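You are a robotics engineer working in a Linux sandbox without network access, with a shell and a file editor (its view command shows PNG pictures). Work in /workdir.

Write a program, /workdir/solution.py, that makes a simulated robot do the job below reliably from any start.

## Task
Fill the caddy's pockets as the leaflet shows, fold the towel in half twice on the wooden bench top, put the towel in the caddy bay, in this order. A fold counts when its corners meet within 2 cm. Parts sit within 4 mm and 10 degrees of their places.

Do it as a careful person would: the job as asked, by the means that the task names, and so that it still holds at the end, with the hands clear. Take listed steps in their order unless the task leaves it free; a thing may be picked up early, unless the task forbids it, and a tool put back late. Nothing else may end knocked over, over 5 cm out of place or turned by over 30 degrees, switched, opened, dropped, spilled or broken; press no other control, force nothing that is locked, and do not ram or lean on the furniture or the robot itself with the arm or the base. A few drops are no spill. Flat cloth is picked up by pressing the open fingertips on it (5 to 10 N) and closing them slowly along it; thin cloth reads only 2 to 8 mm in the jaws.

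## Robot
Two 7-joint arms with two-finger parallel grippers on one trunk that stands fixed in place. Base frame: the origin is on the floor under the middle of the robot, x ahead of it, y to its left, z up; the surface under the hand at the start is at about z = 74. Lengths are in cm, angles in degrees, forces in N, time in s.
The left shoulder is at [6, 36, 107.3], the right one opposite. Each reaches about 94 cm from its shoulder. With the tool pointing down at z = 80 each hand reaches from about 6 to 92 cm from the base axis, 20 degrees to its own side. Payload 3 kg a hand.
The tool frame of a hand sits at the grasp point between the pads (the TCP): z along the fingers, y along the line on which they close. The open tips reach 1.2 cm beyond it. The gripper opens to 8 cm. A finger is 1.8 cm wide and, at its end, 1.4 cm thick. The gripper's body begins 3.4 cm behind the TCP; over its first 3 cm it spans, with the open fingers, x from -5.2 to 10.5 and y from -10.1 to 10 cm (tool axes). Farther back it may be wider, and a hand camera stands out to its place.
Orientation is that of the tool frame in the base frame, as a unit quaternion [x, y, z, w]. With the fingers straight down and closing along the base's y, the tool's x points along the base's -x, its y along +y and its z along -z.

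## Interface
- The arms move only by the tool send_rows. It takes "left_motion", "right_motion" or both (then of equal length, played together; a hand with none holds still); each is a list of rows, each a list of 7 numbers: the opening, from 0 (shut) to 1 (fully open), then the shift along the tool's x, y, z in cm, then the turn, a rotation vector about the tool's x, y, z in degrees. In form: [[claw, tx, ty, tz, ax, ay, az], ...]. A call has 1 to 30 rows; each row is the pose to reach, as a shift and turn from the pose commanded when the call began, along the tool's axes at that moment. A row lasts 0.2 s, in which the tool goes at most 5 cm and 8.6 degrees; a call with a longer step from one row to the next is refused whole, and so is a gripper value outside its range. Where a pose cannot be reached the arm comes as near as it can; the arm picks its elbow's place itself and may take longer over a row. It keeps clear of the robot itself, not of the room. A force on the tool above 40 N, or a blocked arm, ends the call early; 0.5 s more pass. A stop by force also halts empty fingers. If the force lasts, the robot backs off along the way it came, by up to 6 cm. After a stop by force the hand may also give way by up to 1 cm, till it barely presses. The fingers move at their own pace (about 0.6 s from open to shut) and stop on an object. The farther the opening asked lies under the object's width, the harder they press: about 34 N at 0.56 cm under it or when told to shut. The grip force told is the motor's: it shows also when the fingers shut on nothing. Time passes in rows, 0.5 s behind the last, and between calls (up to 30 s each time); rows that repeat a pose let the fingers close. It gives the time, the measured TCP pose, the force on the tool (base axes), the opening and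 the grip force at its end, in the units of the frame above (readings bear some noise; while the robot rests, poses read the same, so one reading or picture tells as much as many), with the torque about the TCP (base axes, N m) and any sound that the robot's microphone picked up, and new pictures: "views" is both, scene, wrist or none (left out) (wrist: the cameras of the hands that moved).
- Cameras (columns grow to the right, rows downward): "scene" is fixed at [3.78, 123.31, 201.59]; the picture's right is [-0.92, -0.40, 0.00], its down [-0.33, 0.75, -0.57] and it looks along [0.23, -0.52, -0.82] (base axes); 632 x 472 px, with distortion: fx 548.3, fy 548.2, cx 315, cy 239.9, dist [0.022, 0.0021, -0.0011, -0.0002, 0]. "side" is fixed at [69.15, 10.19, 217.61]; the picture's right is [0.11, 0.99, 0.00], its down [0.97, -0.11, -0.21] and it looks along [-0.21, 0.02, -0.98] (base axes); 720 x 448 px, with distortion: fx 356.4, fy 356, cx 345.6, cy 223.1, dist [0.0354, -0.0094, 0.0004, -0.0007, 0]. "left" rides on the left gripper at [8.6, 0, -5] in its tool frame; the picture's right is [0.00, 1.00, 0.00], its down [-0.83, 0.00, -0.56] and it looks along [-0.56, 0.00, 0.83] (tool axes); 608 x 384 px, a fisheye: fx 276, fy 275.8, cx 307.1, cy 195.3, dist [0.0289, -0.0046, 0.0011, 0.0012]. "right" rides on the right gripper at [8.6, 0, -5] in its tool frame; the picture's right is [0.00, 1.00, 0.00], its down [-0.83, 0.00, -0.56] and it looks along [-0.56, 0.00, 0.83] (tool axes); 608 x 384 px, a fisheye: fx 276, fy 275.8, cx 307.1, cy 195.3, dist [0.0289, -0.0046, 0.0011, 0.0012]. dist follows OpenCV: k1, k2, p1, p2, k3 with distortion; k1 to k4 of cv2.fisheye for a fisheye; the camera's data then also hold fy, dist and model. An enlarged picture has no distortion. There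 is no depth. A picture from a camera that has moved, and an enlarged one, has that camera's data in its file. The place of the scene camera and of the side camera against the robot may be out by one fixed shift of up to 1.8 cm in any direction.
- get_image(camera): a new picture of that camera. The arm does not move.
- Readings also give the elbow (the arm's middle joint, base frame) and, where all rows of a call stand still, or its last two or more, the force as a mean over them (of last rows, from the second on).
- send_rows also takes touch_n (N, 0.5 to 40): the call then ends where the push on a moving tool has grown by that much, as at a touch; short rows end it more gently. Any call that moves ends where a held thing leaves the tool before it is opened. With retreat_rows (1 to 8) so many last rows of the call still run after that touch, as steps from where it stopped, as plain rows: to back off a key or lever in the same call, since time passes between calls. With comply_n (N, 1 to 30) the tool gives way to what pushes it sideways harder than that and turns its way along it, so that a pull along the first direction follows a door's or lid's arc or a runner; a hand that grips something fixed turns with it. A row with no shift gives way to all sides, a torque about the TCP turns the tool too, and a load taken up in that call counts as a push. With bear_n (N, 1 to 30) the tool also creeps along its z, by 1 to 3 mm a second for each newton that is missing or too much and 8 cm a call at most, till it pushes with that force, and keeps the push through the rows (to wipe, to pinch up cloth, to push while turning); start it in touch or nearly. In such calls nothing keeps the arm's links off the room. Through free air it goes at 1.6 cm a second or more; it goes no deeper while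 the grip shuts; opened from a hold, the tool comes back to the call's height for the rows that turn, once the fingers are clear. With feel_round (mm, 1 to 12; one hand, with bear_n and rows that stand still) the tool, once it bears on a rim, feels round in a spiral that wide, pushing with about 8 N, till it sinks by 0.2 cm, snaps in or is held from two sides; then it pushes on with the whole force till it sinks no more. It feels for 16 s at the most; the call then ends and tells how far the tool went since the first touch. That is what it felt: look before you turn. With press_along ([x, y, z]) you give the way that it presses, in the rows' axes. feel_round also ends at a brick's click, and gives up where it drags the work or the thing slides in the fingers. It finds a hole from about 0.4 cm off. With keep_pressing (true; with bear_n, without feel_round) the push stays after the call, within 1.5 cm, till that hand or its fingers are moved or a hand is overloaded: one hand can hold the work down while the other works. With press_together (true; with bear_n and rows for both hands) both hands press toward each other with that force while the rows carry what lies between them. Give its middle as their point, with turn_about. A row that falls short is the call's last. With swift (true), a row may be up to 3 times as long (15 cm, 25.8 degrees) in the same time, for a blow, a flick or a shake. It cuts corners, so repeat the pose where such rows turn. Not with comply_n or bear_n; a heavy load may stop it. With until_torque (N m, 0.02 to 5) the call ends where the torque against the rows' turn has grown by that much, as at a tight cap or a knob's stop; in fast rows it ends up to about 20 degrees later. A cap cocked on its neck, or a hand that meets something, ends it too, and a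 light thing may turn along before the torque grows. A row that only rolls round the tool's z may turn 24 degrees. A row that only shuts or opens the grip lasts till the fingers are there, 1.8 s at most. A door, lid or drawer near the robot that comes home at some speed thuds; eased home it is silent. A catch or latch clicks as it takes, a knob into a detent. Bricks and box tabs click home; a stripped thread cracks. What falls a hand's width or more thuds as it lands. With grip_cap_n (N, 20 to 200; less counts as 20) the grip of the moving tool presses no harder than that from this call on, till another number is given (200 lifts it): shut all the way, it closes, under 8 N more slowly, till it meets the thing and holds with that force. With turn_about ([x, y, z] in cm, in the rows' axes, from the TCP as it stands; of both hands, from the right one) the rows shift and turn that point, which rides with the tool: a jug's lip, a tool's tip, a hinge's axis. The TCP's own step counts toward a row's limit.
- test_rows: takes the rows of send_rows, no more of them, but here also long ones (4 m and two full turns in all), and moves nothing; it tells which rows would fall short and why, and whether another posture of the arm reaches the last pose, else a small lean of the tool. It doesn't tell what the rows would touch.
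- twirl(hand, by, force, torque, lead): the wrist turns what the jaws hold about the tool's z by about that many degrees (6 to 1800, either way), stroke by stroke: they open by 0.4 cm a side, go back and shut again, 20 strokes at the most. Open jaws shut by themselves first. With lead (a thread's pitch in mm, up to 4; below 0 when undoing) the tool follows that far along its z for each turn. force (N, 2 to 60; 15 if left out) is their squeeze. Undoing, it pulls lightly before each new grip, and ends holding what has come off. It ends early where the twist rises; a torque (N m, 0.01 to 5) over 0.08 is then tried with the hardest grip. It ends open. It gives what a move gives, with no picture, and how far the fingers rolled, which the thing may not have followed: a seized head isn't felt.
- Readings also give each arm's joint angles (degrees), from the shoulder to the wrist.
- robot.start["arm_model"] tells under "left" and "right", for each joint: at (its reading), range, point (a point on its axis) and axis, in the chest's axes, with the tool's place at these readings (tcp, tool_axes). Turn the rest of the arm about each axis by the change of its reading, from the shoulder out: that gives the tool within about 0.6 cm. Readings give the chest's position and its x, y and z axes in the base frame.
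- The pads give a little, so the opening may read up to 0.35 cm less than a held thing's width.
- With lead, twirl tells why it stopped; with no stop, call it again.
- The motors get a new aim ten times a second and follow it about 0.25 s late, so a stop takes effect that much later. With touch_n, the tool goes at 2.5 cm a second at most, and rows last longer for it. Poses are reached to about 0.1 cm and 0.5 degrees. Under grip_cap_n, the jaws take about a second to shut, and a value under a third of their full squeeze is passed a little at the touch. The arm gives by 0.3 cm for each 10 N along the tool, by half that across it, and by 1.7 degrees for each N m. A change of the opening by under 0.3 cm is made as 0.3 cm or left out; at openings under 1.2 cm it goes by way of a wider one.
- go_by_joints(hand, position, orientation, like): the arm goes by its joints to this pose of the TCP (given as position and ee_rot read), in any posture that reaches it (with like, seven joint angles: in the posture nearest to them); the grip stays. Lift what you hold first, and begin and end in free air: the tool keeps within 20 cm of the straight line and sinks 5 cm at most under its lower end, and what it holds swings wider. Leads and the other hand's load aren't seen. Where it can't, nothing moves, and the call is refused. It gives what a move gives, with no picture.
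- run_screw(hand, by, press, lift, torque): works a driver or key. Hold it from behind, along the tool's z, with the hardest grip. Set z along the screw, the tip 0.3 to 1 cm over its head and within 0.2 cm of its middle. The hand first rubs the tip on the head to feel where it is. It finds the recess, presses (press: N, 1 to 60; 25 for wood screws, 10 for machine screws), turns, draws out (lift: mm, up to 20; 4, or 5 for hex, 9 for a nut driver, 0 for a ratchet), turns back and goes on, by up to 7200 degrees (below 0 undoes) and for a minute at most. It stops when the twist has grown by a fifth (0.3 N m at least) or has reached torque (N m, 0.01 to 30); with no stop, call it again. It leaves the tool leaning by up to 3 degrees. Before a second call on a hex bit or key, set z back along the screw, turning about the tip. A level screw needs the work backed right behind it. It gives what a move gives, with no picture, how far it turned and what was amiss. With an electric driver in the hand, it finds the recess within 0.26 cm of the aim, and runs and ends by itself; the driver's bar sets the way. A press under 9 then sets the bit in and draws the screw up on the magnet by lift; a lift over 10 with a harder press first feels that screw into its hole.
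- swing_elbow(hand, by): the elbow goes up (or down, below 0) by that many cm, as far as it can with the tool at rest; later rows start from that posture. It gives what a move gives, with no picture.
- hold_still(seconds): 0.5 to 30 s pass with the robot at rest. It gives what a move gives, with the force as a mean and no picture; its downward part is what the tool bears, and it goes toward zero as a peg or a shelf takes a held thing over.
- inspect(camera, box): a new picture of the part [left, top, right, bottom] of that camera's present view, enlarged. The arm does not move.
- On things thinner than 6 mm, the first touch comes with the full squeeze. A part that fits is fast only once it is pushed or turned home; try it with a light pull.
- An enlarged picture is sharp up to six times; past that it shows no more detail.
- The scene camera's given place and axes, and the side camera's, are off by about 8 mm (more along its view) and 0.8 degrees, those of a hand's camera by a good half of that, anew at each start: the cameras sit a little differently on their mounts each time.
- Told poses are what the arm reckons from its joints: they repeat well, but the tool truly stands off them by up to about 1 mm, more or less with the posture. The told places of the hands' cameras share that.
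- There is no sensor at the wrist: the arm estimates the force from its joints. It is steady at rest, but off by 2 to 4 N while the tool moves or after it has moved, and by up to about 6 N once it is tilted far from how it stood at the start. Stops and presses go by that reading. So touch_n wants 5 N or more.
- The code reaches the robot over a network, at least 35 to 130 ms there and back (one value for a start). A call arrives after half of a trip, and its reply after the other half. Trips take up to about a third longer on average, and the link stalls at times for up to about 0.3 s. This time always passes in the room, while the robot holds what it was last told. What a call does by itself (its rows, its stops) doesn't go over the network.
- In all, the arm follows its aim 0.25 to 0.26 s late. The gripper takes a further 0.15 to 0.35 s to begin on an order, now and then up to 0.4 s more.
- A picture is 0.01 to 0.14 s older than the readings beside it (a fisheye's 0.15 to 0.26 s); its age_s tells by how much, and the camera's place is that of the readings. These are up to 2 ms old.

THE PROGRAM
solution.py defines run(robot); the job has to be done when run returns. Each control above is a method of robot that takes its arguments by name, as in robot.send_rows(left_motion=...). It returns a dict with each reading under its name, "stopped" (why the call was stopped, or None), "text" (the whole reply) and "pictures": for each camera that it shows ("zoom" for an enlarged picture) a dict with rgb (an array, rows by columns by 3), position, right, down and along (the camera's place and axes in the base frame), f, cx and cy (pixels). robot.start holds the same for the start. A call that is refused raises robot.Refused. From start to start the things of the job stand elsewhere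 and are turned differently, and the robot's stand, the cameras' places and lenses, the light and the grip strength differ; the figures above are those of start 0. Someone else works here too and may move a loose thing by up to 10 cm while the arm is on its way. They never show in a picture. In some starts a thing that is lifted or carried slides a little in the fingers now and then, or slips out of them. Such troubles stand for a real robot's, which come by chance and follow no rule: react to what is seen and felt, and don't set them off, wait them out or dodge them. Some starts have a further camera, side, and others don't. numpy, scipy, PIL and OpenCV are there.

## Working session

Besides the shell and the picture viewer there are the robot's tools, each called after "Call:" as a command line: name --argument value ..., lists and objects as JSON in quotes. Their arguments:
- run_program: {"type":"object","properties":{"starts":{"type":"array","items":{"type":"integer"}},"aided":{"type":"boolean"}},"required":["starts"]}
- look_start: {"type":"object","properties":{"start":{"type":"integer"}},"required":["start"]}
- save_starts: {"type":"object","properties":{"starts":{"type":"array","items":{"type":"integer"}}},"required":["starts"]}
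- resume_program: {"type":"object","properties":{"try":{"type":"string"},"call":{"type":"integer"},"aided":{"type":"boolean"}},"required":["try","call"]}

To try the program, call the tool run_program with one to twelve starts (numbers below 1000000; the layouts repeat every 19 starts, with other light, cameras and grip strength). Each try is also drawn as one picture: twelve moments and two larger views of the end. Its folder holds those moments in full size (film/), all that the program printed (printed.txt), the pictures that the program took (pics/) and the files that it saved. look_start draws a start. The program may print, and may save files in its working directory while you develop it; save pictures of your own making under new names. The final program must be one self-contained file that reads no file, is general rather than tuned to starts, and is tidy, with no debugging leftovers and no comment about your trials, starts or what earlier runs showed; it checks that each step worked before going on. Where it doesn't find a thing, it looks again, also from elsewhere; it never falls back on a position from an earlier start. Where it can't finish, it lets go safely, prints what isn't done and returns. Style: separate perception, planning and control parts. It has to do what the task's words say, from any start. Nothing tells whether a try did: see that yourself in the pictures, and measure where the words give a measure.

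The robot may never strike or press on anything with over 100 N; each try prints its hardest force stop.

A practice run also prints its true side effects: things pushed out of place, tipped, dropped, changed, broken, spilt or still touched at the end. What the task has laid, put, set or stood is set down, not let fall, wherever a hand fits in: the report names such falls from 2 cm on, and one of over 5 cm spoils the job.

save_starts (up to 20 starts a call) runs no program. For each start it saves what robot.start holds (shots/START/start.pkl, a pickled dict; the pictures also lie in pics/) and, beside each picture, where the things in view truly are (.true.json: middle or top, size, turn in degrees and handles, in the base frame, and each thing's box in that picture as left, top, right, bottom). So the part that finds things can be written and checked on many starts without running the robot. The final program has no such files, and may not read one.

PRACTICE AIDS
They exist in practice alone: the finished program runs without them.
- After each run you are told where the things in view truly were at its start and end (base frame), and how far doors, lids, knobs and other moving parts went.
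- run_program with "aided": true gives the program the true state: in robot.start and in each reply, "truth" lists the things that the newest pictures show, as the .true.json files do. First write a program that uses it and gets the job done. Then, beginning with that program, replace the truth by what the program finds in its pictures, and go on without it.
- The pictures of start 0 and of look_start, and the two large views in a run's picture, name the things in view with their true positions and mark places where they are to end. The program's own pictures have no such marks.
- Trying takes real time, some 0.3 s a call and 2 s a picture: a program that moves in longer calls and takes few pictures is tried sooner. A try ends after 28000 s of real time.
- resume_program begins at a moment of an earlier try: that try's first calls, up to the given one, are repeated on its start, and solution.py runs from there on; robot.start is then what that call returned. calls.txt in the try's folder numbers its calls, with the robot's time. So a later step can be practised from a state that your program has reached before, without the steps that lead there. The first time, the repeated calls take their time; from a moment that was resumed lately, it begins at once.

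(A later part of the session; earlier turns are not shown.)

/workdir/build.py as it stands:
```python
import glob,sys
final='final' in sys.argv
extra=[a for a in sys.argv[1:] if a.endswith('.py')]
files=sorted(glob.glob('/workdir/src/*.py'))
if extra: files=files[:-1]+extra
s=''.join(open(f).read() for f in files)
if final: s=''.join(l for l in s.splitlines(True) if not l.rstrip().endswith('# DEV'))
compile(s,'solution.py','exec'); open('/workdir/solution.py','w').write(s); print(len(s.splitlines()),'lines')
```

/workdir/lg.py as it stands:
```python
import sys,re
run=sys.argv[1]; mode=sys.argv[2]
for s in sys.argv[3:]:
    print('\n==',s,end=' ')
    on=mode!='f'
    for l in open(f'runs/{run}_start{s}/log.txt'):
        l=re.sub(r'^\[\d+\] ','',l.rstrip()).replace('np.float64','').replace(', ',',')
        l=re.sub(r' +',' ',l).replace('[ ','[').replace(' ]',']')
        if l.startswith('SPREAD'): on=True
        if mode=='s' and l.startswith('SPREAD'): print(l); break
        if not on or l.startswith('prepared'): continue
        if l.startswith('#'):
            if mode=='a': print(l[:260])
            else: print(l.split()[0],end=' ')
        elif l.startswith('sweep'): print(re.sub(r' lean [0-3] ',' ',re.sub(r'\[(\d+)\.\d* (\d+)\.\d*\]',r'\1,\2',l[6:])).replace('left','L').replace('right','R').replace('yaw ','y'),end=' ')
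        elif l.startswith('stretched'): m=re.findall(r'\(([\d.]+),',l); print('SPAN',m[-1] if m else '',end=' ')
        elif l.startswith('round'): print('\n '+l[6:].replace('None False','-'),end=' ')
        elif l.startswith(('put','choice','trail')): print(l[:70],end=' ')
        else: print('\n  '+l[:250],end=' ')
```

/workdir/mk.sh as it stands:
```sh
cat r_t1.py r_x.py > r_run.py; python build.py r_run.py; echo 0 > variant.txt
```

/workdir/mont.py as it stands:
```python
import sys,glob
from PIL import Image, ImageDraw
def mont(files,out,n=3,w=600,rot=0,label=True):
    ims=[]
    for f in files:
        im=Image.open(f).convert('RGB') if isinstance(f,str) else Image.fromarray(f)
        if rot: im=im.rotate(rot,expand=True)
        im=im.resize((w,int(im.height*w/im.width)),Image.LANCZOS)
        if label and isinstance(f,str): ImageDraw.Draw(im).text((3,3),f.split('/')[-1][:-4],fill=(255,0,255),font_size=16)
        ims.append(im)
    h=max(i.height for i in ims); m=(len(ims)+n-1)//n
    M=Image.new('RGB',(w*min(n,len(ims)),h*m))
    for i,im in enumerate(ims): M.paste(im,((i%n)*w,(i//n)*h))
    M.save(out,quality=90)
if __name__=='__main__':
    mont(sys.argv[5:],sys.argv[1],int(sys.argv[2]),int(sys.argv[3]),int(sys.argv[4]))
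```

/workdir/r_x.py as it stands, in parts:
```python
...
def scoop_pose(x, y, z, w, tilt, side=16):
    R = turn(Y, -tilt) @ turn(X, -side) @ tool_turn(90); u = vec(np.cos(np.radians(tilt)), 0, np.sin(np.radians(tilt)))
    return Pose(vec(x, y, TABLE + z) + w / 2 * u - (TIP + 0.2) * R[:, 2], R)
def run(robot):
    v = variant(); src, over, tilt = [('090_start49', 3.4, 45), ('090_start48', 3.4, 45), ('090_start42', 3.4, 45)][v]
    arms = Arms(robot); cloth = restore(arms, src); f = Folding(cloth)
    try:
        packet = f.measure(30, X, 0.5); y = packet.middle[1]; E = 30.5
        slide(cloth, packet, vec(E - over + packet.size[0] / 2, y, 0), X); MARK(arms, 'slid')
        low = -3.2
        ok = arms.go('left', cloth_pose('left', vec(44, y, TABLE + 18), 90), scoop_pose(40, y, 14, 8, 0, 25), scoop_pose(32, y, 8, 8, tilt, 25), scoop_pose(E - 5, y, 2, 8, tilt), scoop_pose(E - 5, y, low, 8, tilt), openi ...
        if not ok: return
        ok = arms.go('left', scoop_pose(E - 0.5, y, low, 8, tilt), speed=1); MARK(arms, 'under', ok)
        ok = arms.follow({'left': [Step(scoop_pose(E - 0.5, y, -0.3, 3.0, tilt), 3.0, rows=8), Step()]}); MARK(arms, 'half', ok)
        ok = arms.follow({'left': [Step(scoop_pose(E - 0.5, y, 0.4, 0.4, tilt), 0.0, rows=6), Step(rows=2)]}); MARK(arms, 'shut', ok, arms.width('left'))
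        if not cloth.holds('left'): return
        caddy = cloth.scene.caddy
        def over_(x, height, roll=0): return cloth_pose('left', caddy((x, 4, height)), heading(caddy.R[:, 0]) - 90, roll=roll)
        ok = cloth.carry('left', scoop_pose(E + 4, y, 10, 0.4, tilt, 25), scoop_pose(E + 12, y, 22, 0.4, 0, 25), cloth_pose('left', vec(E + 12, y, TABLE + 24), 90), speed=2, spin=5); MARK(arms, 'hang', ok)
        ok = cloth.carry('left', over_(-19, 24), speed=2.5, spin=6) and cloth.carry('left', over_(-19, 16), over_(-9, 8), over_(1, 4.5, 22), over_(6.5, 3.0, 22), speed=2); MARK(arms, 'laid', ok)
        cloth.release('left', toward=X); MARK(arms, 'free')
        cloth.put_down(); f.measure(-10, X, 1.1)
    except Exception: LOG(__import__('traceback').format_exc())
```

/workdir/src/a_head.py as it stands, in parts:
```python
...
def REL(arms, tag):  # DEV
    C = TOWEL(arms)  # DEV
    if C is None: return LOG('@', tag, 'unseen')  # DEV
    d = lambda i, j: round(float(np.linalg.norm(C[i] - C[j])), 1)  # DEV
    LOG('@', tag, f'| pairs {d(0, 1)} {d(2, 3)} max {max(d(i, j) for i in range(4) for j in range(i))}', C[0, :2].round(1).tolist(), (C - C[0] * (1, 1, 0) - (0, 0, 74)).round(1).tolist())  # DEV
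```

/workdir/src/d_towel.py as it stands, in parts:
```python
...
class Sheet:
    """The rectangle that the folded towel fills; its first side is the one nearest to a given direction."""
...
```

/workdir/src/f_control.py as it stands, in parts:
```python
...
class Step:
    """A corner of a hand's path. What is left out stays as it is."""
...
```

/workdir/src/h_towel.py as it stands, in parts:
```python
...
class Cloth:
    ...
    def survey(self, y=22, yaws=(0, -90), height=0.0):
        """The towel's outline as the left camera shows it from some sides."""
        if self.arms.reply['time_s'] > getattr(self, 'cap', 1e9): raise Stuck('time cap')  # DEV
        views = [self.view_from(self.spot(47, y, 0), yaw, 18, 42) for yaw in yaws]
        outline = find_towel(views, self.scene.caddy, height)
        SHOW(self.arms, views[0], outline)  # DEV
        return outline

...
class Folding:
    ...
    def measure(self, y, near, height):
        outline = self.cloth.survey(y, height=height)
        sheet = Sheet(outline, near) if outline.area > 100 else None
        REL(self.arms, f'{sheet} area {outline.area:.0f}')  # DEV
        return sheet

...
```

```bash
cd /workdir && grep -v "] #" runs/092_start49/log.txt | cut -c1-330; python mont.py v/m.png 4 450 0 $(ls runs/092_start49/pics/*_left.png | tail -n +3 | tail -11) runs/092_start49/film/$(ls runs/092_start49/film | tail -1)
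```

```text
[15] @ sheet [45.86 56.29] h3 size [19.92 13.64] notch [0.34 0.33 0.38 0.7 ] area 271 | pairs 0.6 1.3 max 1.3 [35.3, 62.1] [[0.0, 0.0, 0.3], [0.1, 0.3, 0.8], [0.7, 0.4, 0.1], [0.1, -0.8, 0.2]]
[48] @ slid pairs 1.1 1.3 max 1.5 [[27.8, 62.9, 72.3], [27.4, 63.1, 73.3], [28.6, 63.2, 72.4], [27.9, 62.1, 72.3]]
[63] @ down pairs 1.1 1.3 max 1.5 [[27.8, 62.9, 72.3], [27.4, 63.1, 73.3], [28.6, 63.2, 72.4], [27.9, 62.1, 72.3]] True [48.9, -46.2, -121.7, 160.0, 72.9, 8.5, -69.4]
[69] @ under pairs 1.0 1.5 max 1.6 [[28.3, 62.7, 72.0], [27.7, 62.9, 72.8], [29.2, 63.2, 72.2], [28.4, 62.0, 71.8]] True
[82] @ half pairs 1.3 1.8 max 2.1 [[27.7, 61.7, 73.0], [27.2, 62.3, 74.1], [28.6, 62.5, 72.5], [27.7, 61.1, 73.2]] True
[96] @ shut pairs 0.5 1.6 max 2.4 [[26.6, 61.5, 74.3], [26.3, 61.4, 74.7], [27.9, 62.3, 73.2], [27.2, 61.0, 73.7]] True 0.65
[133] @ hang pairs 0.8 1.6 max 3.0 [[39.5, 60.6, 100.1], [39.5, 60.2, 100.8], [39.5, 61.9, 98.3], [39.5, 60.3, 98.6]] True
[207] @ laid pairs 3.6 2.5 max 6.2 [[59.8, 7.9, 78.6], [58.2, 9.6, 81.4], [59.2, 6.5, 76.1], [60.1, 8.5, 77.3]] True
[222] @ free pairs 0.4 1.8 max 2.0 [[61.8, 7.4, 74.8], [61.9, 7.7, 75.1], [60.6, 6.3, 74.7], [61.7, 7.7, 74.7]]
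[235] @ sheet [51.29 12.  ] h9 size [19.7  13.79] notch [0.61 0.19 0.36 1.83] area 263 | pairs 0.4 1.8 max 2.0 [61.8, 7.4] [[0.0, 0.0, 0.8], [0.1, 0.3, 1.1], [-1.2, -1.1, 0.7], [-0.1, 0.3, 0.7]]
```

View /workdir/v/m.png

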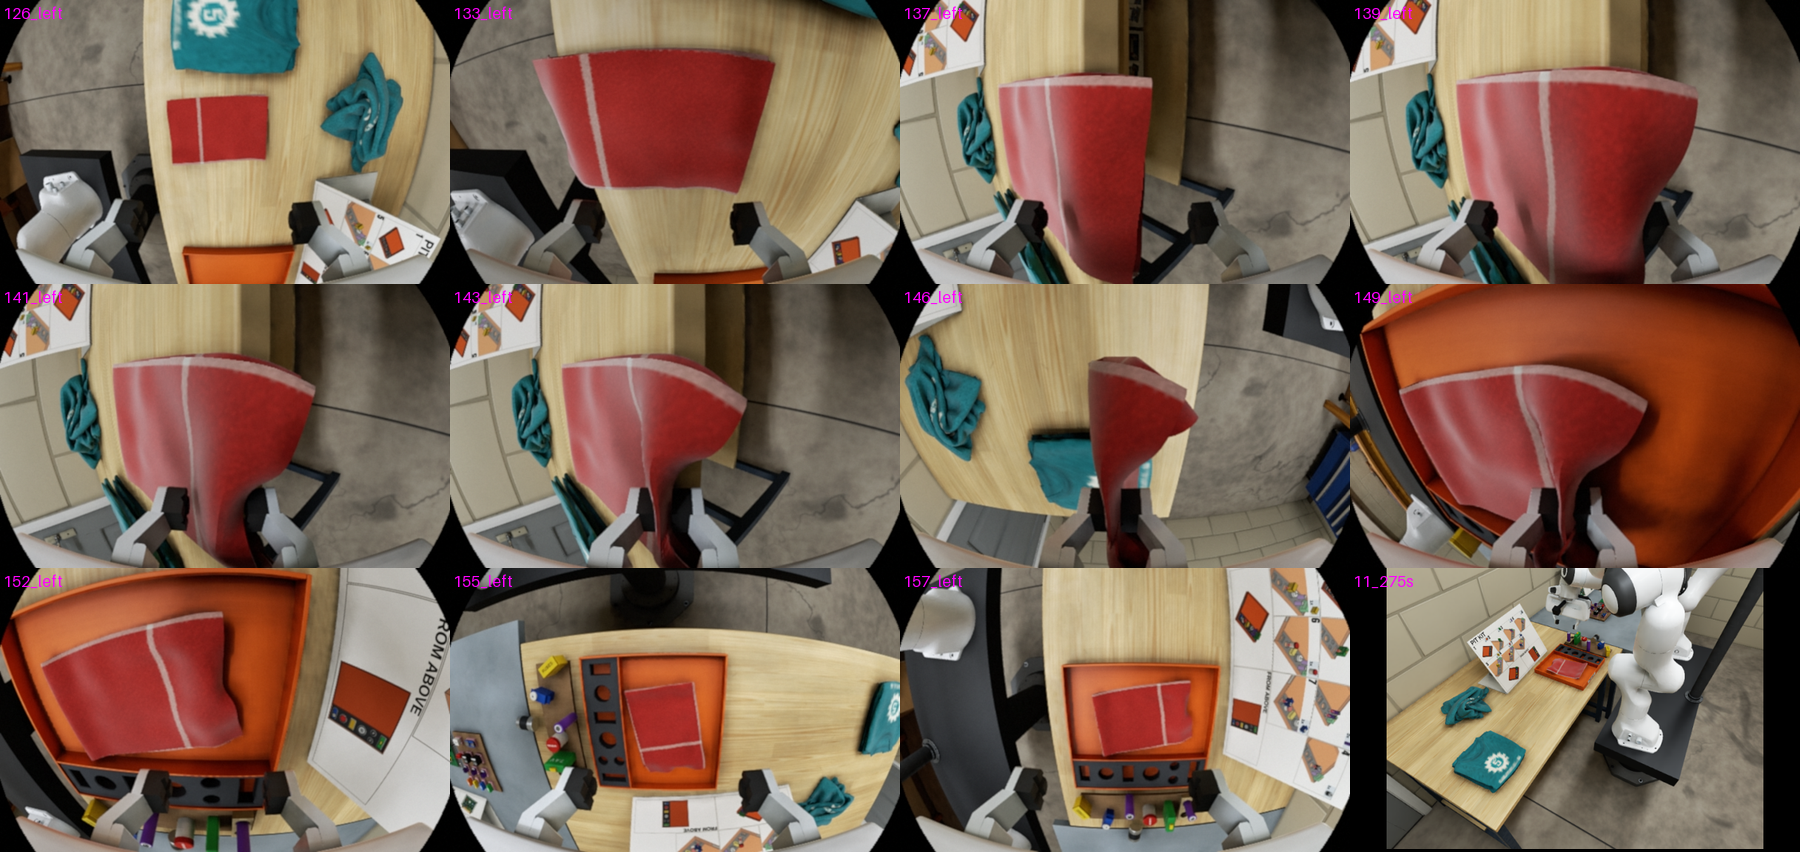

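```bash
cd /workdir; python - <<'EOF'
s=open('r_x.py').read()
s=s.replace("[('090_start49', 3.4, 45), ('090_start48', 3.4, 45), ('090_start42', 3.4, 45)]","[('090_start49', 2.8, 52), ('090_start48', 2.8, 52), ('090_start42', 2.8, 52)]")
s=s.replace("low = -3.2","low = -3.7").replace("scoop_pose(E - 5, y, 2, 8, tilt), scoop_pose(E - 5, y, low, 8, tilt)","scoop_pose(E - 4.4, y, 2, 8, tilt), scoop_pose(E - 4.4, y, -1.8, 8, tilt)")
s=s.replace("Step(scoop_pose(E - 0.5, y, -0.3, 3.0, tilt), 3.0, rows=8), Step()","Step(scoop_pose(E - 0.5, y, -2.4, 7.0, tilt), 7.0, rows=3), Step(scoop_pose(E - 0.9, y, -0.5, 4.0, tilt), 4.0, rows=5), Step()")
s=s.replace("scoop_pose(E - 0.5, y, 0.4, 0.4, tilt), 0.0, rows=6","scoop_pose(E - 0.4, y, 0.5, 0.4, tilt), 0.0, rows=7")
s=s.replace("packet = f.measure(30, X, 0.5); y =","packet = Sheet(cloth.survey(30, height=0.5), X); REL(arms, str(packet)); y =")
open('r_x.py','w').write(s)
EOF
sh mk.sh
```

```text
2359 lines
```

Call:
resume_program --try "090_start49" --call 94 --aided true

```text
start 49: the program ran to its end; ended at 276 s after 31 calls; force stops 0; side effects: none; picture: runs/093_start49/film.png
truly, at the start (base frame, cm): spare servo middle [42.5, -15.3, 77.2], turned -111.0 degrees; grease pot middle [53.1, -13.2, 77.6], turned -90.0 degrees; fuse case middle [36.4, -11.2, 77.3], turned 123.0 degrees; spare motor middle [49.6, -23.7, 75.8], turned 175.0 degrees; purple cell middle [62.9, -11.0, 78.6], turned -90.0 degrees; purple cell middle [48.1, -9.1, 78.6], turned -145.0 degrees; battery pack middle [58.0, -13.2, 78.7], turned -90.0 degrees; towel middle [52.4, 38.2, 76.0], its own corners [[57.0, 38.3, 74.1], [63.3, 45.2, 76.3], [51.5, 47.0, 76.0], [42.3, 31.0, 74.1]], 28% lying open; wooden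 bench top top [67.5, 37.0, 74.0], turned 90.0 degrees; caddy bay top [50.5, 12.9, 74.6], turned -90.0 degrees; spares board middle [50.5, -13.2, 75.2], turned -90.0 degrees; pit caddy middle [50.5, 9.0, 75.5], turned -90.0 degrees; pit kit leaflet middle [79.0, 23.9, 87.3], turned -86.0 degrees; cube relay middle [62.7, -51.2, 76.9], turned -90.0 degrees; driver module middle [68.3, -51.4, 76.6], turned -90.0 degrees
truly, at the end (base frame, cm): spare servo middle [42.5, -15.3, 77.2], turned -111.0 degrees; grease pot middle [53.1, -13.2, 77.6], turned -90.0 degrees; fuse case middle [36.4, -11.2, 77.3], turned 123.0 degrees; spare motor middle [49.6, -23.7, 75.8], turned 175.0 degrees; purple cell middle [62.9, -11.0, 78.6], turned -90.0 degrees; purple cell middle [48.1, -9.1, 78.6], turned -145.0 degrees; battery pack middle [58.0, -13.2, 78.7], turned -90.0 degrees; towel middle [50.3, 11.4, 75.0], its own corners [[61.1, 7.1, 74.8], [60.6, 6.8, 75.4], [60.1, 6.2, 74.7], [61.0, 7.5, 74.7]], 27% lying open; wooden bench top top [67.5, 37.0, 74.0], turned 90.0 degrees; caddy bay top [50.5, 12.9, 74.6], turned -90.0 degrees; spares board middle [50.5, -13.2, 75.2], turned -90.0 degrees; pit caddy middle [50.5, 9.0, 75.5], turned -90.0 degrees; pit kit leaflet middle [79.0, 23.9, 87.3], turned -86.0 degrees; processor module middle [57.1, -52.8, 76.4], turned -90.0 degrees; cube relay middle [62.7, -51.2, 76.9], turned -90.0 degrees
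```

```bash
cd /workdir && grep -v "] #" runs/093_start49/log.txt | cut -c1-330; python mont.py v/m.png 4 450 0 $(ls runs/093_start49/pics/*_left.png | tail -9 | head -8)
```

```text
[13] @ sheet [45.86 56.29] h3 size [19.92 13.64] notch [0.34 0.33 0.38 0.7 ] | pairs 0.6 1.3 max 1.3 [35.3, 62.1] [[0.0, 0.0, 0.3], [0.1, 0.3, 0.8], [0.7, 0.4, 0.1], [0.1, -0.8, 0.2]]
[45] @ slid pairs 1.0 1.4 max 1.6 [[28.0, 62.8, 73.1], [27.8, 63.0, 74.1], [28.9, 63.1, 72.9], [28.1, 62.0, 73.0]]
[62] @ down pairs 1.0 1.4 max 1.6 [[28.0, 62.8, 73.1], [27.8, 63.0, 74.1], [28.9, 63.1, 72.9], [28.1, 62.0, 73.0]] True [47.0, -41.4, -123.4, 160.7, 73.5, 20.2, -73.3]
[66] @ under pairs 1.0 1.4 max 1.6 [[28.0, 62.8, 73.1], [27.8, 63.0, 74.1], [28.9, 63.1, 72.9], [28.1, 62.0, 73.0]] True
[78] @ half pairs 0.6 1.3 max 1.3 [[27.6, 62.8, 74.1], [27.8, 63.0, 74.6], [28.4, 63.1, 73.9], [27.7, 62.0, 74.1]] True
[91] @ shut pairs 0.5 1.4 max 1.5 [[27.5, 62.7, 75.4], [27.8, 62.9, 75.8], [28.2, 62.8, 74.4], [27.7, 61.9, 75.4]] True 0.43
[128] @ hang pairs 1.9 5.3 max 7.1 [[40.6, 61.3, 100.5], [42.3, 62.2, 100.5], [37.7, 57.5, 97.7], [40.9, 60.8, 100.3]] True
[207] @ laid pairs 0.9 1.6 max 1.7 [[59.0, 7.7, 79.4], [58.2, 7.3, 79.6], [58.7, 6.7, 78.1], [58.8, 8.0, 79.1]] True
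[218] @ free pairs 0.8 1.6 max 1.6 [[61.1, 7.1, 74.8], [60.6, 6.8, 75.4], [60.1, 6.2, 74.7], [61.0, 7.5, 74.7]]
[229] @ sheet [49.88 11.77] h11 size [19.85 13.63] notch [0.61 0.42 0.56 0.8 ] area 269 | pairs 0.8 1.6 max 1.6 [61.1, 7.1] [[0.0, 0.0, 0.8], [-0.5, -0.3, 1.4], [-1.0, -0.9, 0.7], [-0.1, 0.4, 0.7]]
```

View /workdir/v/m.png

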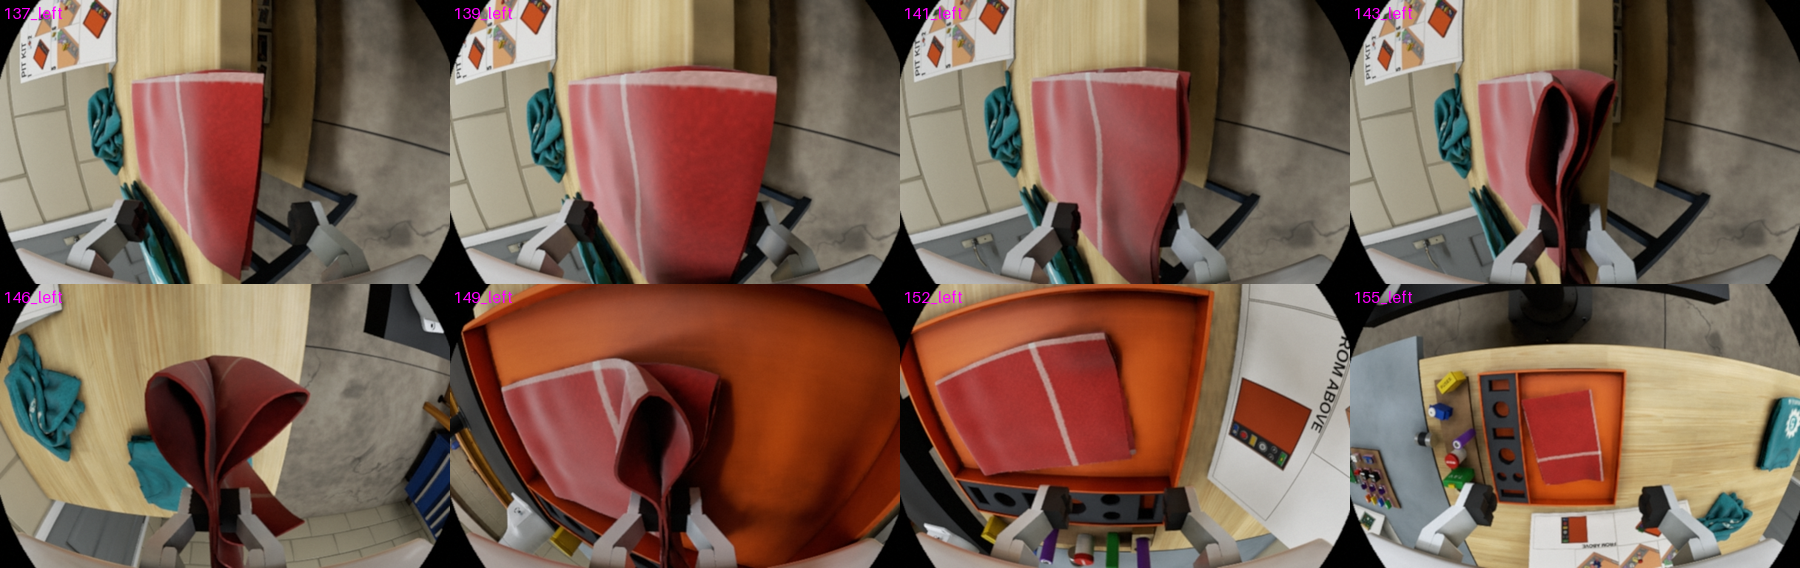

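```bash
cd /workdir; python lg.py 090 f 38 46 47 53; for s in 38 42 46 47 48 49 53; do grep -B3 SPREAD runs/090_start$s/log.txt | grep "] #" | tail -1 | cut -c1-330; done; f(){ s=$1; shift; for i in "$@"; do printf "runs/090_start$s/o%02d.png " $i; done; }; for s in 38 42 46 47 48 49 53; do n=$(grep -B3 SPREAD runs/090_start$s/log.txt | grep -o "] #[0-9]*" | tail -1 | cut -c4-); L="$L $(f $s $n)"; M="$M $(f $s $((n+1)))";  N="$N $(f $s $((n+2)))"; done; python mont.py v/m.png 7 280 0 $L $M $N
```

```text
== 38 
  SPREAD 437.0 L 48,65 y-92 w0.38 R 46,29 y88 w0.32 #36 
  @ sheet [42.19 44.95] h92 size [39.02 14.3] notch [1.44 0.28 1.76 1.29] area 514 | pairs 1.8 2.5 max 40.7 [36.2,65.1] [[0.0,0.0,0.5],[0.7,-1.6,0.1],[0.7,-40.7,0.1],[1.0,-38.7,1.5]] L 49,45 y2 w0.24 
  clamped 0.38 #37 
  @ sheet [45.25 55.81] h4 size [20.11 13.56] notch [0.41 0.47 0.59 0.85] area 269 | pairs 1.2 2.5 max 2.5 [35.8,62.0] [[0.0,0.0,0.1],[-0.7,-1.0,0.1],[-1.0,-0.2,0.1],[0.7,-0.5,1.9]] 
  caddy [0.12 -0.19 0.] 0.82 L 55,56 y-86 w0.66 #38 
  @ sheet [50.34 10.75] h9 size [20.28 13.9] notch [0.48 1.54 0.85 1.79] area 263 | pairs 1.7 3.8 max 3.8 [39.4,16.3] [[0.0,0.0,0.7],[0.0,-1.7,0.8],[0.4,-3.5,2.2],[3.3,-1.0,2.3]] 
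== 46 
  SPREAD 187.6 L 54,52 y-94 w0.25 R 52,16 y86 w0.28 #11 
  @ sheet [42.35 34.57] h91 size [38.67 14.82] notch [1.5 0.54 1.96 1.37] area 508 | pairs 1.0 0.8 max 39.5 [37.2,53.7] [[0.0,0.0,0.1],[-0.3,1.0,0.1],[-0.5,-38.3,1.4],[0.3,-38.5,1.3]] 
   237.6 stopped in row 3 (left hand): the force on the tool passed i l [49.68 34.63 75.23] F[0.3 1.4 -0.8] w4.77 [[0.22,0.16]] L 49,34 y1 w0.0 #12 
  @ sheet [42.23 34.92] h0 size [14.55 38.55] notch [1.96 1.35 1.36 0.46] area 500 | pairs 1.0 0.8 max 39.5 [37.2,53.7] [[0.0,0.0,0.1],[-0.3,1.0,0.1],[-0.5,-38.3,1.4],[0.3,-38.5,1.3]] 
  caddy [0.14 -0.21 0.] 0.84 #13 
  @ sheet [42.2 34.18] h1 size [14.74 37.54] notch [2.25 1.83 1.11 0.8] area 485 | pairs 1.0 0.8 max 39.5 [37.2,53.7] [[0.0,0.0,0.1],[-0.3,1.0,0.1],[-0.5,-38.3,1.4],[0.3,-38.5,1.3]] 
== 47 
  SPREAD 396.4 L 48,73 y-100 w0.51 R 42,37 y80 lean 11 w0.54 #40 
  @ sheet [42.62 55.23] h91 size [39.19 14.46] notch [1.45 0.32 1.04 0.57] area 539 | pairs 1.1 2.0 max 39.7 [37.5,35.1] [[0.0,0.0,0.1],[-0.7,0.8,0.1],[-1.2,39.6,1.7],[0.2,38.3,1.0]] L 49,55 y1 w0.2 
  clamped 0.37 #41 
  @ sheet [44.9 65.22] h6 size [20.09 13.57] notch [0.61 0.6 0.64 0.88] area 269 | pairs 0.9 1.8 max 1.8 [34.2,70.3] [[0.0,0.0,0.3],[0.8,0.4,0.2],[1.3,0.6,0.1],[0.3,-0.9,0.1]] 
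  caddy [0.06 -0.19 0.] 0.86 L 54,66 y-84 w0.61 #42 
  @ sheet [49.97 21.94] h-4 size [19.31 17.06] notch [0.65 3.74 0.64 3.63] area 292 | pairs 1.2 5.1 max 6.7 [40.3,24.6] [[0.0,0.0,1.8],[1.1,0.3,1.4],[1.2,6.5,0.7],[0.5,1.4,0.8]] 
== 53 
  SPREAD 129.8 L 46,63 y-88 w0.3 R 48,27 y92 w0.3 #8 
  @ sheet [42.46 45.58] h91 size [39.13 14.19] notch [1.1 0.11 2.47 0.73] area 524 | pairs 0.9 2.7 max 40.1 [36.6,25.4] [[0.0,0.0,0.6],[-0.3,0.8,0.7],[1.1,40.1,1.0],[-0.2,37.9,0.1]] L 49,45 y1 w0.27 
  clamped 0.42 #9 
  @ sheet [46.69 53.66] h11 size [20.64 16.24] notch [0.69 3.22 1.54 3.3] area 296 | pairs 1.9 1.7 max 5.4 [35.2,59.4] [[0.0,0.0,0.9],[1.6,0.9,0.5],[1.8,-3.3,0.1],[0.7,-4.4,0.8]] 
  caddy [0.15 0.01 0.] 0.63 L 56,55 y-79 w0.34 #10 
  @ sheet [51.21 13.61] h11 size [19.21 15.44] notch [0.99 0.63 2.58 1.42] area 277 | pairs 2.0 1.8 max 4.5 [41.1,19.9] [[0.0,0.0,1.3],[1.8,0.8,1.1],[-0.5,-3.0,0.7],[1.1,-2.6,1.3]] [1314] #35 437.0 [[35.2, 67.6, 74.6], [61.1, 62.6, 74.1], [59.8, 27.5, 75.5], [34.4, 29.0, 75.3]] area 971 [(33.6,28.1 a95 s38/25), (59.4,27.9 a78 s25/4), (60.5,62.1 a115 s33/17), (35.2,67.3 a89 s25/38)]
[649] #16 225.9 [[61.7, 27.7, 75.0], [34.7, 27.1, 74.1], [34.5, 66.2, 75.1], [59.8, 63.4, 76.1]] area 1044 [(34.5,27.4 a95 s39/26), (61.0,26.9 a76 s27/37), (60.5,63.7 a116 s36/4), (33.9,66.8 a89 s24/39)]
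[598] #10 187.6 [[59.4, 45.1, 74.1], [41.3, 55.5, 74.1], [38.8, 15.9, 74.5], [58.6, 14.8, 74.1]] area 857 [(38.9,15.8 a89 s32/19), (59.5,15.1 a102 s11/13), (62.3,48.6 a117 s25/6), (41.4,55.1 a92 s17/30)]
[1211] #39 396.4 [[48.3, 37.2, 77.8], [29.5, 39.0, 73.1], [35.7, 77.3, 74.5], [55.8, 70.2, 75.3]] area 923 [(28.9,38.2 a91 s35/22), (51.1,34.7 a92 s23/3), (57.5,72.2 a93 s3/23), (35.6,77.6 a95 s23/38)]
[286] #6 121.7 [[60.8, 28.9, 74.1], [33.4, 28.5, 75.1], [33.3, 68.0, 74.1], [55.2, 58.3, 74.1]] area 1048 [(33.3,28.2 a89 s39/27), (60.6,29.0 a95 s27/32), (60.3,61.0 a123 s31/13), (33.4,67.8 a92 s17/40)]
[323] #5 120.3 [[56.3, 26.6, 74.2], [38.0, 27.5, 74.2], [38.2, 67.3, 74.1], [58.2, 63.1, 74.7]] area 826 [(38.5,28.1 a92 s31/18), (60.1,27.5 a59 s3/24), (58.8,66.4 a93 s35/20), (38.4,67.1 a93 s20/33)]
[333] #7 129.8 [[60.2, 28.8, 74.1], [34.7, 25.3, 74.6], [34.0, 64.9, 74.4], [58.9, 61.6, 76.0]] area 1003 [(34.9,25.5 a89 s39/23), (59.3,26.7 a87 s3/35), (59.4,63.0 a114 s7/5), (33.6,64.8 a89 s25/39)]
```

View /workdir/v/m.png

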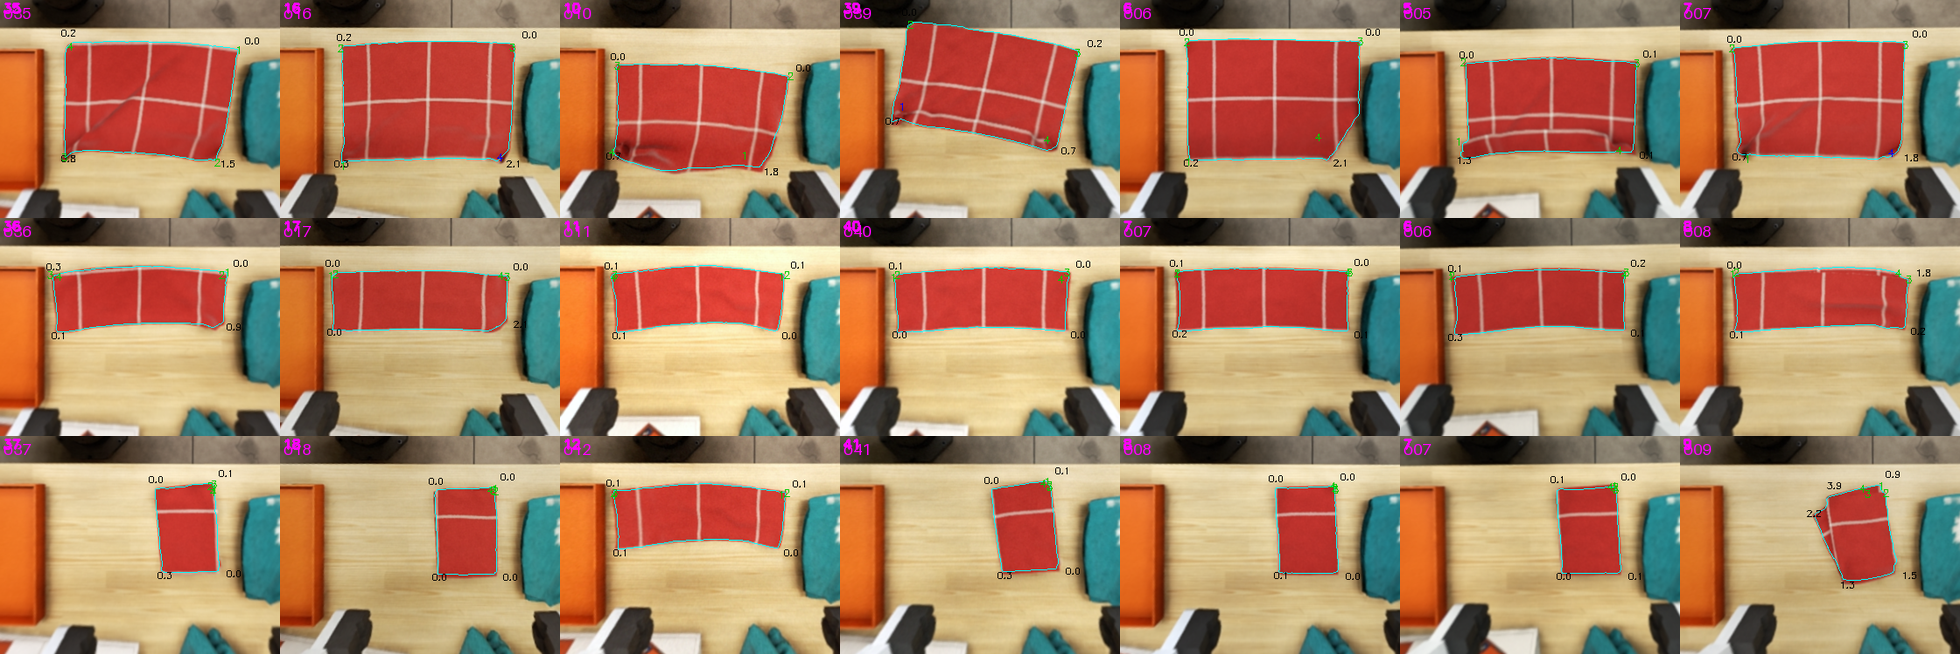

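```bash
cd /workdir && grep -h stretched runs/090_start*/log.txt | cut -d' ' -f3- | tr -d '()' | head -40 | paste - - 
```

```text
[35.9, 0.7, 37.1, 2.4, 38.3, 6.4] 10 0.24 0.21	[32.8, 1.0, 34.0, 1.9, 35.2, 3.3] 6 0.21 0.21
[35.0, 1.2, 36.2, 2.1, 37.4, 5.1] 12 0.38 0.21	[37.6, 2.3, 38.8, 2.1, 40.0, 2.6] 8 0.32 0.28
[32.7, 0.8, 33.9, 1.2, 35.1, 3.6] 6 0.32 0.28	[42.6, -0.3, 43.8, 1.1, 45.0, 3.0] 10 0.24 0.32
[31.0, 0.5, 32.2, -0.6, 33.4, 4.2] 5 0.24 0.32	[34.8, 0.6, 36.0, 1.7, 37.2, 2.5] 11 0.26 0.29
[29.3, 0.0, 30.5, 0.1, 31.7, 2.7] 6 0.13 0.22	[32.7, 2.0, 33.9, 1.9, 35.1, 5.4] 9 0.22 0.26
[28.9, -0.8, 30.1, 2.3, 31.3, 9.2] 6 0.26 0.26	[30.7, 0.4, 31.9, 2.1, 33.1, 4.3] 5 0.42 0.26
[33.2, 0.1, 34.4, 1.4, 35.6, 3.4] 5 0.32 0.26	[31.4, 1.1, 32.6, 1.1, 33.8, 3.5] 9 0.36 0.24
[33.0, 0.0, 34.2, 0.8, 35.4, 3.7] 4 0.32 0.24	[42.9, 1.2, 44.1, 1.7, 45.3, 2.5] 12 0.27 0.27
[30.2, 0.8, 31.4, 2.1, 32.6, 3.5] 8 0.31 0.24	[31.4, 0.1, 32.6, 2.3, 33.8, 7.8] 6 0.27 0.19
[38.5, 1.1, 39.7, 1.6, 40.9, 2.5] 7 0.27 0.19	[43.0, 1.6, 44.2, 2.2, 45.4, 4.2] 10 0.19 0.19
[32.4, -0.7, 33.6, 1.0, 34.8, 4.0] 5 0.27 0.19	[38.6, 1.7, 39.8, 2.0, 41.0, 2.9] 9 0.26 0.22
[37.9, 1.2, 39.1, 0.9, 40.3, 3.4] 7 0.19 0.28	[29.2, 1.4, 30.4, 1.6, 31.6, 3.4] 5 0.24 0.28
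[35.9, 1.6, 37.1, 1.8, 38.3, 4.3] 7 0.32 0.28	[36.1, 1.8, 37.3, 2.0, 38.5, 3.0] 7 0.22 0.26
[36.5, 0.8, 37.7, 2.1, 38.9, 4.7] 10 0.34 0.22	[33.9, 1.3, 35.1, 2.3, 36.3, 4.1] 6 0.28 0.22
[34.9, 2.1, 36.1, 2.4, 37.3, 2.8] 9 0.41 0.34	[42.3, 1.3, 43.5, 2.0, 44.7, 2.8] 9 0.22 0.43
[33.9, -0.5, 35.1, -1.4, 36.3, 3.8] 6 0.29 0.24	[31.6, 0.5, 32.8, 1.9, 34.0, 4.4] 7 0.24 0.34
[38.4, 2.1, 39.6, 0.5, 40.8, 3.1] 9 0.2 0.34	[37.6, 0.2, 38.8, 1.8, 40.0, 4.2] 8 0.37 0.37
[24.3, 1.8, 25.5, 3.0] 2 0.27 0.37	[33.0, 0.4, 34.2, 1.1, 35.4, 2.6] 7 0.2 0.31
[39.4, -0.5, 40.6, 0.1, 41.8, 3.5] 7 0.24 0.31	[41.0, 1.2, 42.2, 1.8, 43.4, 2.5] 8 0.2 0.2
[24.2, 1.6, 25.4, 1.1, 26.6, 2.7] 3 0.4 0.37	[30.2, 1.6, 31.4, 1.3, 32.6, 8.9] 8 0.34 0.31
```

```bash
cd /workdir && g(){ s=$1; shift; for i in "$@"; do echo -n "$s "; grep "] #$i " runs/090_start$s/log.txt | cut -d' ' -f2,4- | sed 's/, /,/g'; done; }; g 40 4 21 22 27; g 43 6 26; g 52 6 13 21 22; g 38 5 13 23; g 41 23; g 39 21; grep -h "blocked" runs/090_start47/calls.txt runs/090_start47/printed.txt | cut -c1-300; grep -n "SHORT" runs/090_start*/log.txt | cut -c1-120; tail -5 runs/090_start47/calls.txt
```

```text
40 #4 [[55.7,60.2,74.1],[37.7,60.7,74.2],[52.9,24.1,74.1],[48.1,34.2,76.7]] area 557 [(47.6,33.4 a156 s3/3),(52.7,24.6 a60 s4/2),(57.1,28.1 a139 s2/36),(59.1,64.2 a116 s5/5),(37.6,60.5 a90 s16/30)]
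40 #21 [[56.7,29.8,75.2],[33.1,29.7,75.0],[34.1,68.2,74.4],[60.7,64.7,74.5]] area 1029 [(32.8,29.0 a108 s35/5),(56.9,28.1 a89 s4/15),(60.2,64.6 a99 s7/10),(33.5,68.1 a90 s25/36)]
40 #22 [[60.2,29.4,74.1],[34.0,29.4,75.0],[33.8,67.9,74.4],[60.6,64.7,74.5]] area 1018 [(34.3,29.0 a114 s10/4),(59.8,29.2 a73 s5/32),(60.4,64.3 a101 s7/8),(33.7,67.8 a88 s24/36)]
40 #27 [[35.7,23.6,74.9],[57.9,28.9,77.9],[61.3,61.0,75.3],[34.8,62.0,74.1]] area 917 [(54.0,24.4 a119 s18/4),(61.0,61.7 a88 s31/20),(34.4,62.1 a91 s25/38)]
43 #6 [[55.4,25.5,76.5],[45.2,23.3,76.3],[36.2,60.3,74.1],[54.3,62.8,74.3]] area 727 [(53.2,24.7 a135 s7/3),(58.0,64.2 a84 s32/22),(36.1,60.4 a92 s22/32)]
43 #26 [[59.8,64.9,74.3],[33.4,61.1,75.7],[37.4,23.3,74.7],[56.6,29.5,76.0]] area 997 [(57.7,27.1 a155 s3/23),(59.5,64.7 a99 s30/26),(32.8,61.7 a98 s26/37)]
52 #6 [[39.4,13.3,74.1],[59.3,17.3,75.6],[60.9,51.3,74.6],[34.5,50.9,74.1]] area 898 [(61.2,18.4 a43 s2/5),(60.9,51.0 a92 s29/24),(34.5,51.5 a102 s24/16)]
52 #13 [[45.2,13.3,77.4],[50.1,18.2,75.2],[60.2,50.8,75.6],[36.4,48.1,74.1]] area 728 [(58.0,16.6 a144 s2/34),(59.7,52.3 a64 s2/4),(36.0,48.1 a109 s9/35)]
52 #21 [[39.5,14.1,74.1],[53.9,15.7,74.4],[54.9,54.8,74.3],[38.8,52.8,74.1]] area 799 [(39.6,14.3 a93 s38/15),(55.6,15.5 a120 s2/9),(59.6,54.3 a91 s35/20),(38.2,53.0 a107 s6/38)]
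52 #22 [[40.2,13.7,74.1],[54.4,15.7,74.9],[54.7,54.7,74.3],[38.6,52.3,74.1]] area 811 [(59.5,15.6 a92 s19/5),(59.6,54.2 a91 s39/20),(38.7,52.6 a108 s5/38)]
38 #5 [[44.6,30.4,74.2],[47.2,23.3,77.3],[38.6,56.5,74.3],[59.4,62.8,74.3]] area 609 [(61.2,63.0 a50 s32/6),(38.7,56.4 a89 s21/25)]
38 #13 [[46.3,63.3,74.3],[52.0,59.1,74.2],[56.2,26.8,76.4],[36.4,38.2,75.1]] area 624 [(36.3,38.2 a87 s15/24),(57.4,26.8 a64 s24/38),(59.3,64.9 a99 s12/5),(47.4,67.2 a93 s10/26)]
38 #23 [[35.2,25.8,74.1],[61.1,28.4,75.8],[58.7,62.6,75.6],[34.1,64.3,74.8]] area 1010 [(35.2,25.9 a94 s35/26),(61.4,28.5 a100 s26/36),(59.0,65.0 a74 s3/11),(34.3,64.8 a108 s21/7)]
41 #23 [[39.2,58.9,74.1],[57.8,62.6,74.8],[59.4,28.0,77.5],[48.2,23.7,76.2]] area 601 [(59.9,24.9 a85 s4/25),(59.6,63.1 a55 s36/2),(38.9,59.0 a88 s20/36)]
39 #21 [[45.0,56.0,74.1],[57.7,59.6,75.9],[56.7,28.3,74.6],[35.5,36.6,75.5]] area 647 [(35.0,35.7 a115 s28/7),(56.4,27.5 a80 s1/10),(59.9,62.7 a57 s5/12),(43.7,64.0 a98 s9/28)]
runs/090_start39/log.txt:17:[318]    SHORT [[4.22, 0.39]] [<[35.88 37.06 76.85] yaw 92.2 z [ 0.03  0.   -1.  ]>] time_s:
runs/090_start39/log.txt:53:[1224]    SHORT [[12.25, 0.27], [11.91, 0.5]] [<[28.5  62.54 89.  ] yaw 90.0 z [ 0. -0. -1.]
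runs/090_start39/log.txt:61:[1402]    SHORT [[7.31, 32.81]] [<[33.86 31.9  89.45] yaw -163.2 z [ 0.  0. -1.]>] time_s: 4
runs/090_start39/log.txt:63:[1435]    SHORT [[8.99, 38.78]] [<[32.87 34.52 89.45] yaw -171.6 z [ 0.  0. -1.]>] time_s: 4
runs/090_start39/log.txt:65:[1461]    SHORT [[17.76, 43.3]] [<[33.22 37.18 89.45] yaw -141.2 z [ 0.  0. -1.]>] time_s: 4
runs/090_start39/log.txt:67:[1480]    SHORT [[19.88, 28.3]] [<[34.11 39.25 89.45] yaw -121.7 z [ 0.01  0.03 -1.  ]>] tim
269 520.1 s send_rows
270 524.1 s send_rows
271 524.2 s get_image
272 527.6 s send_rows
273 527.6 s get_image
```

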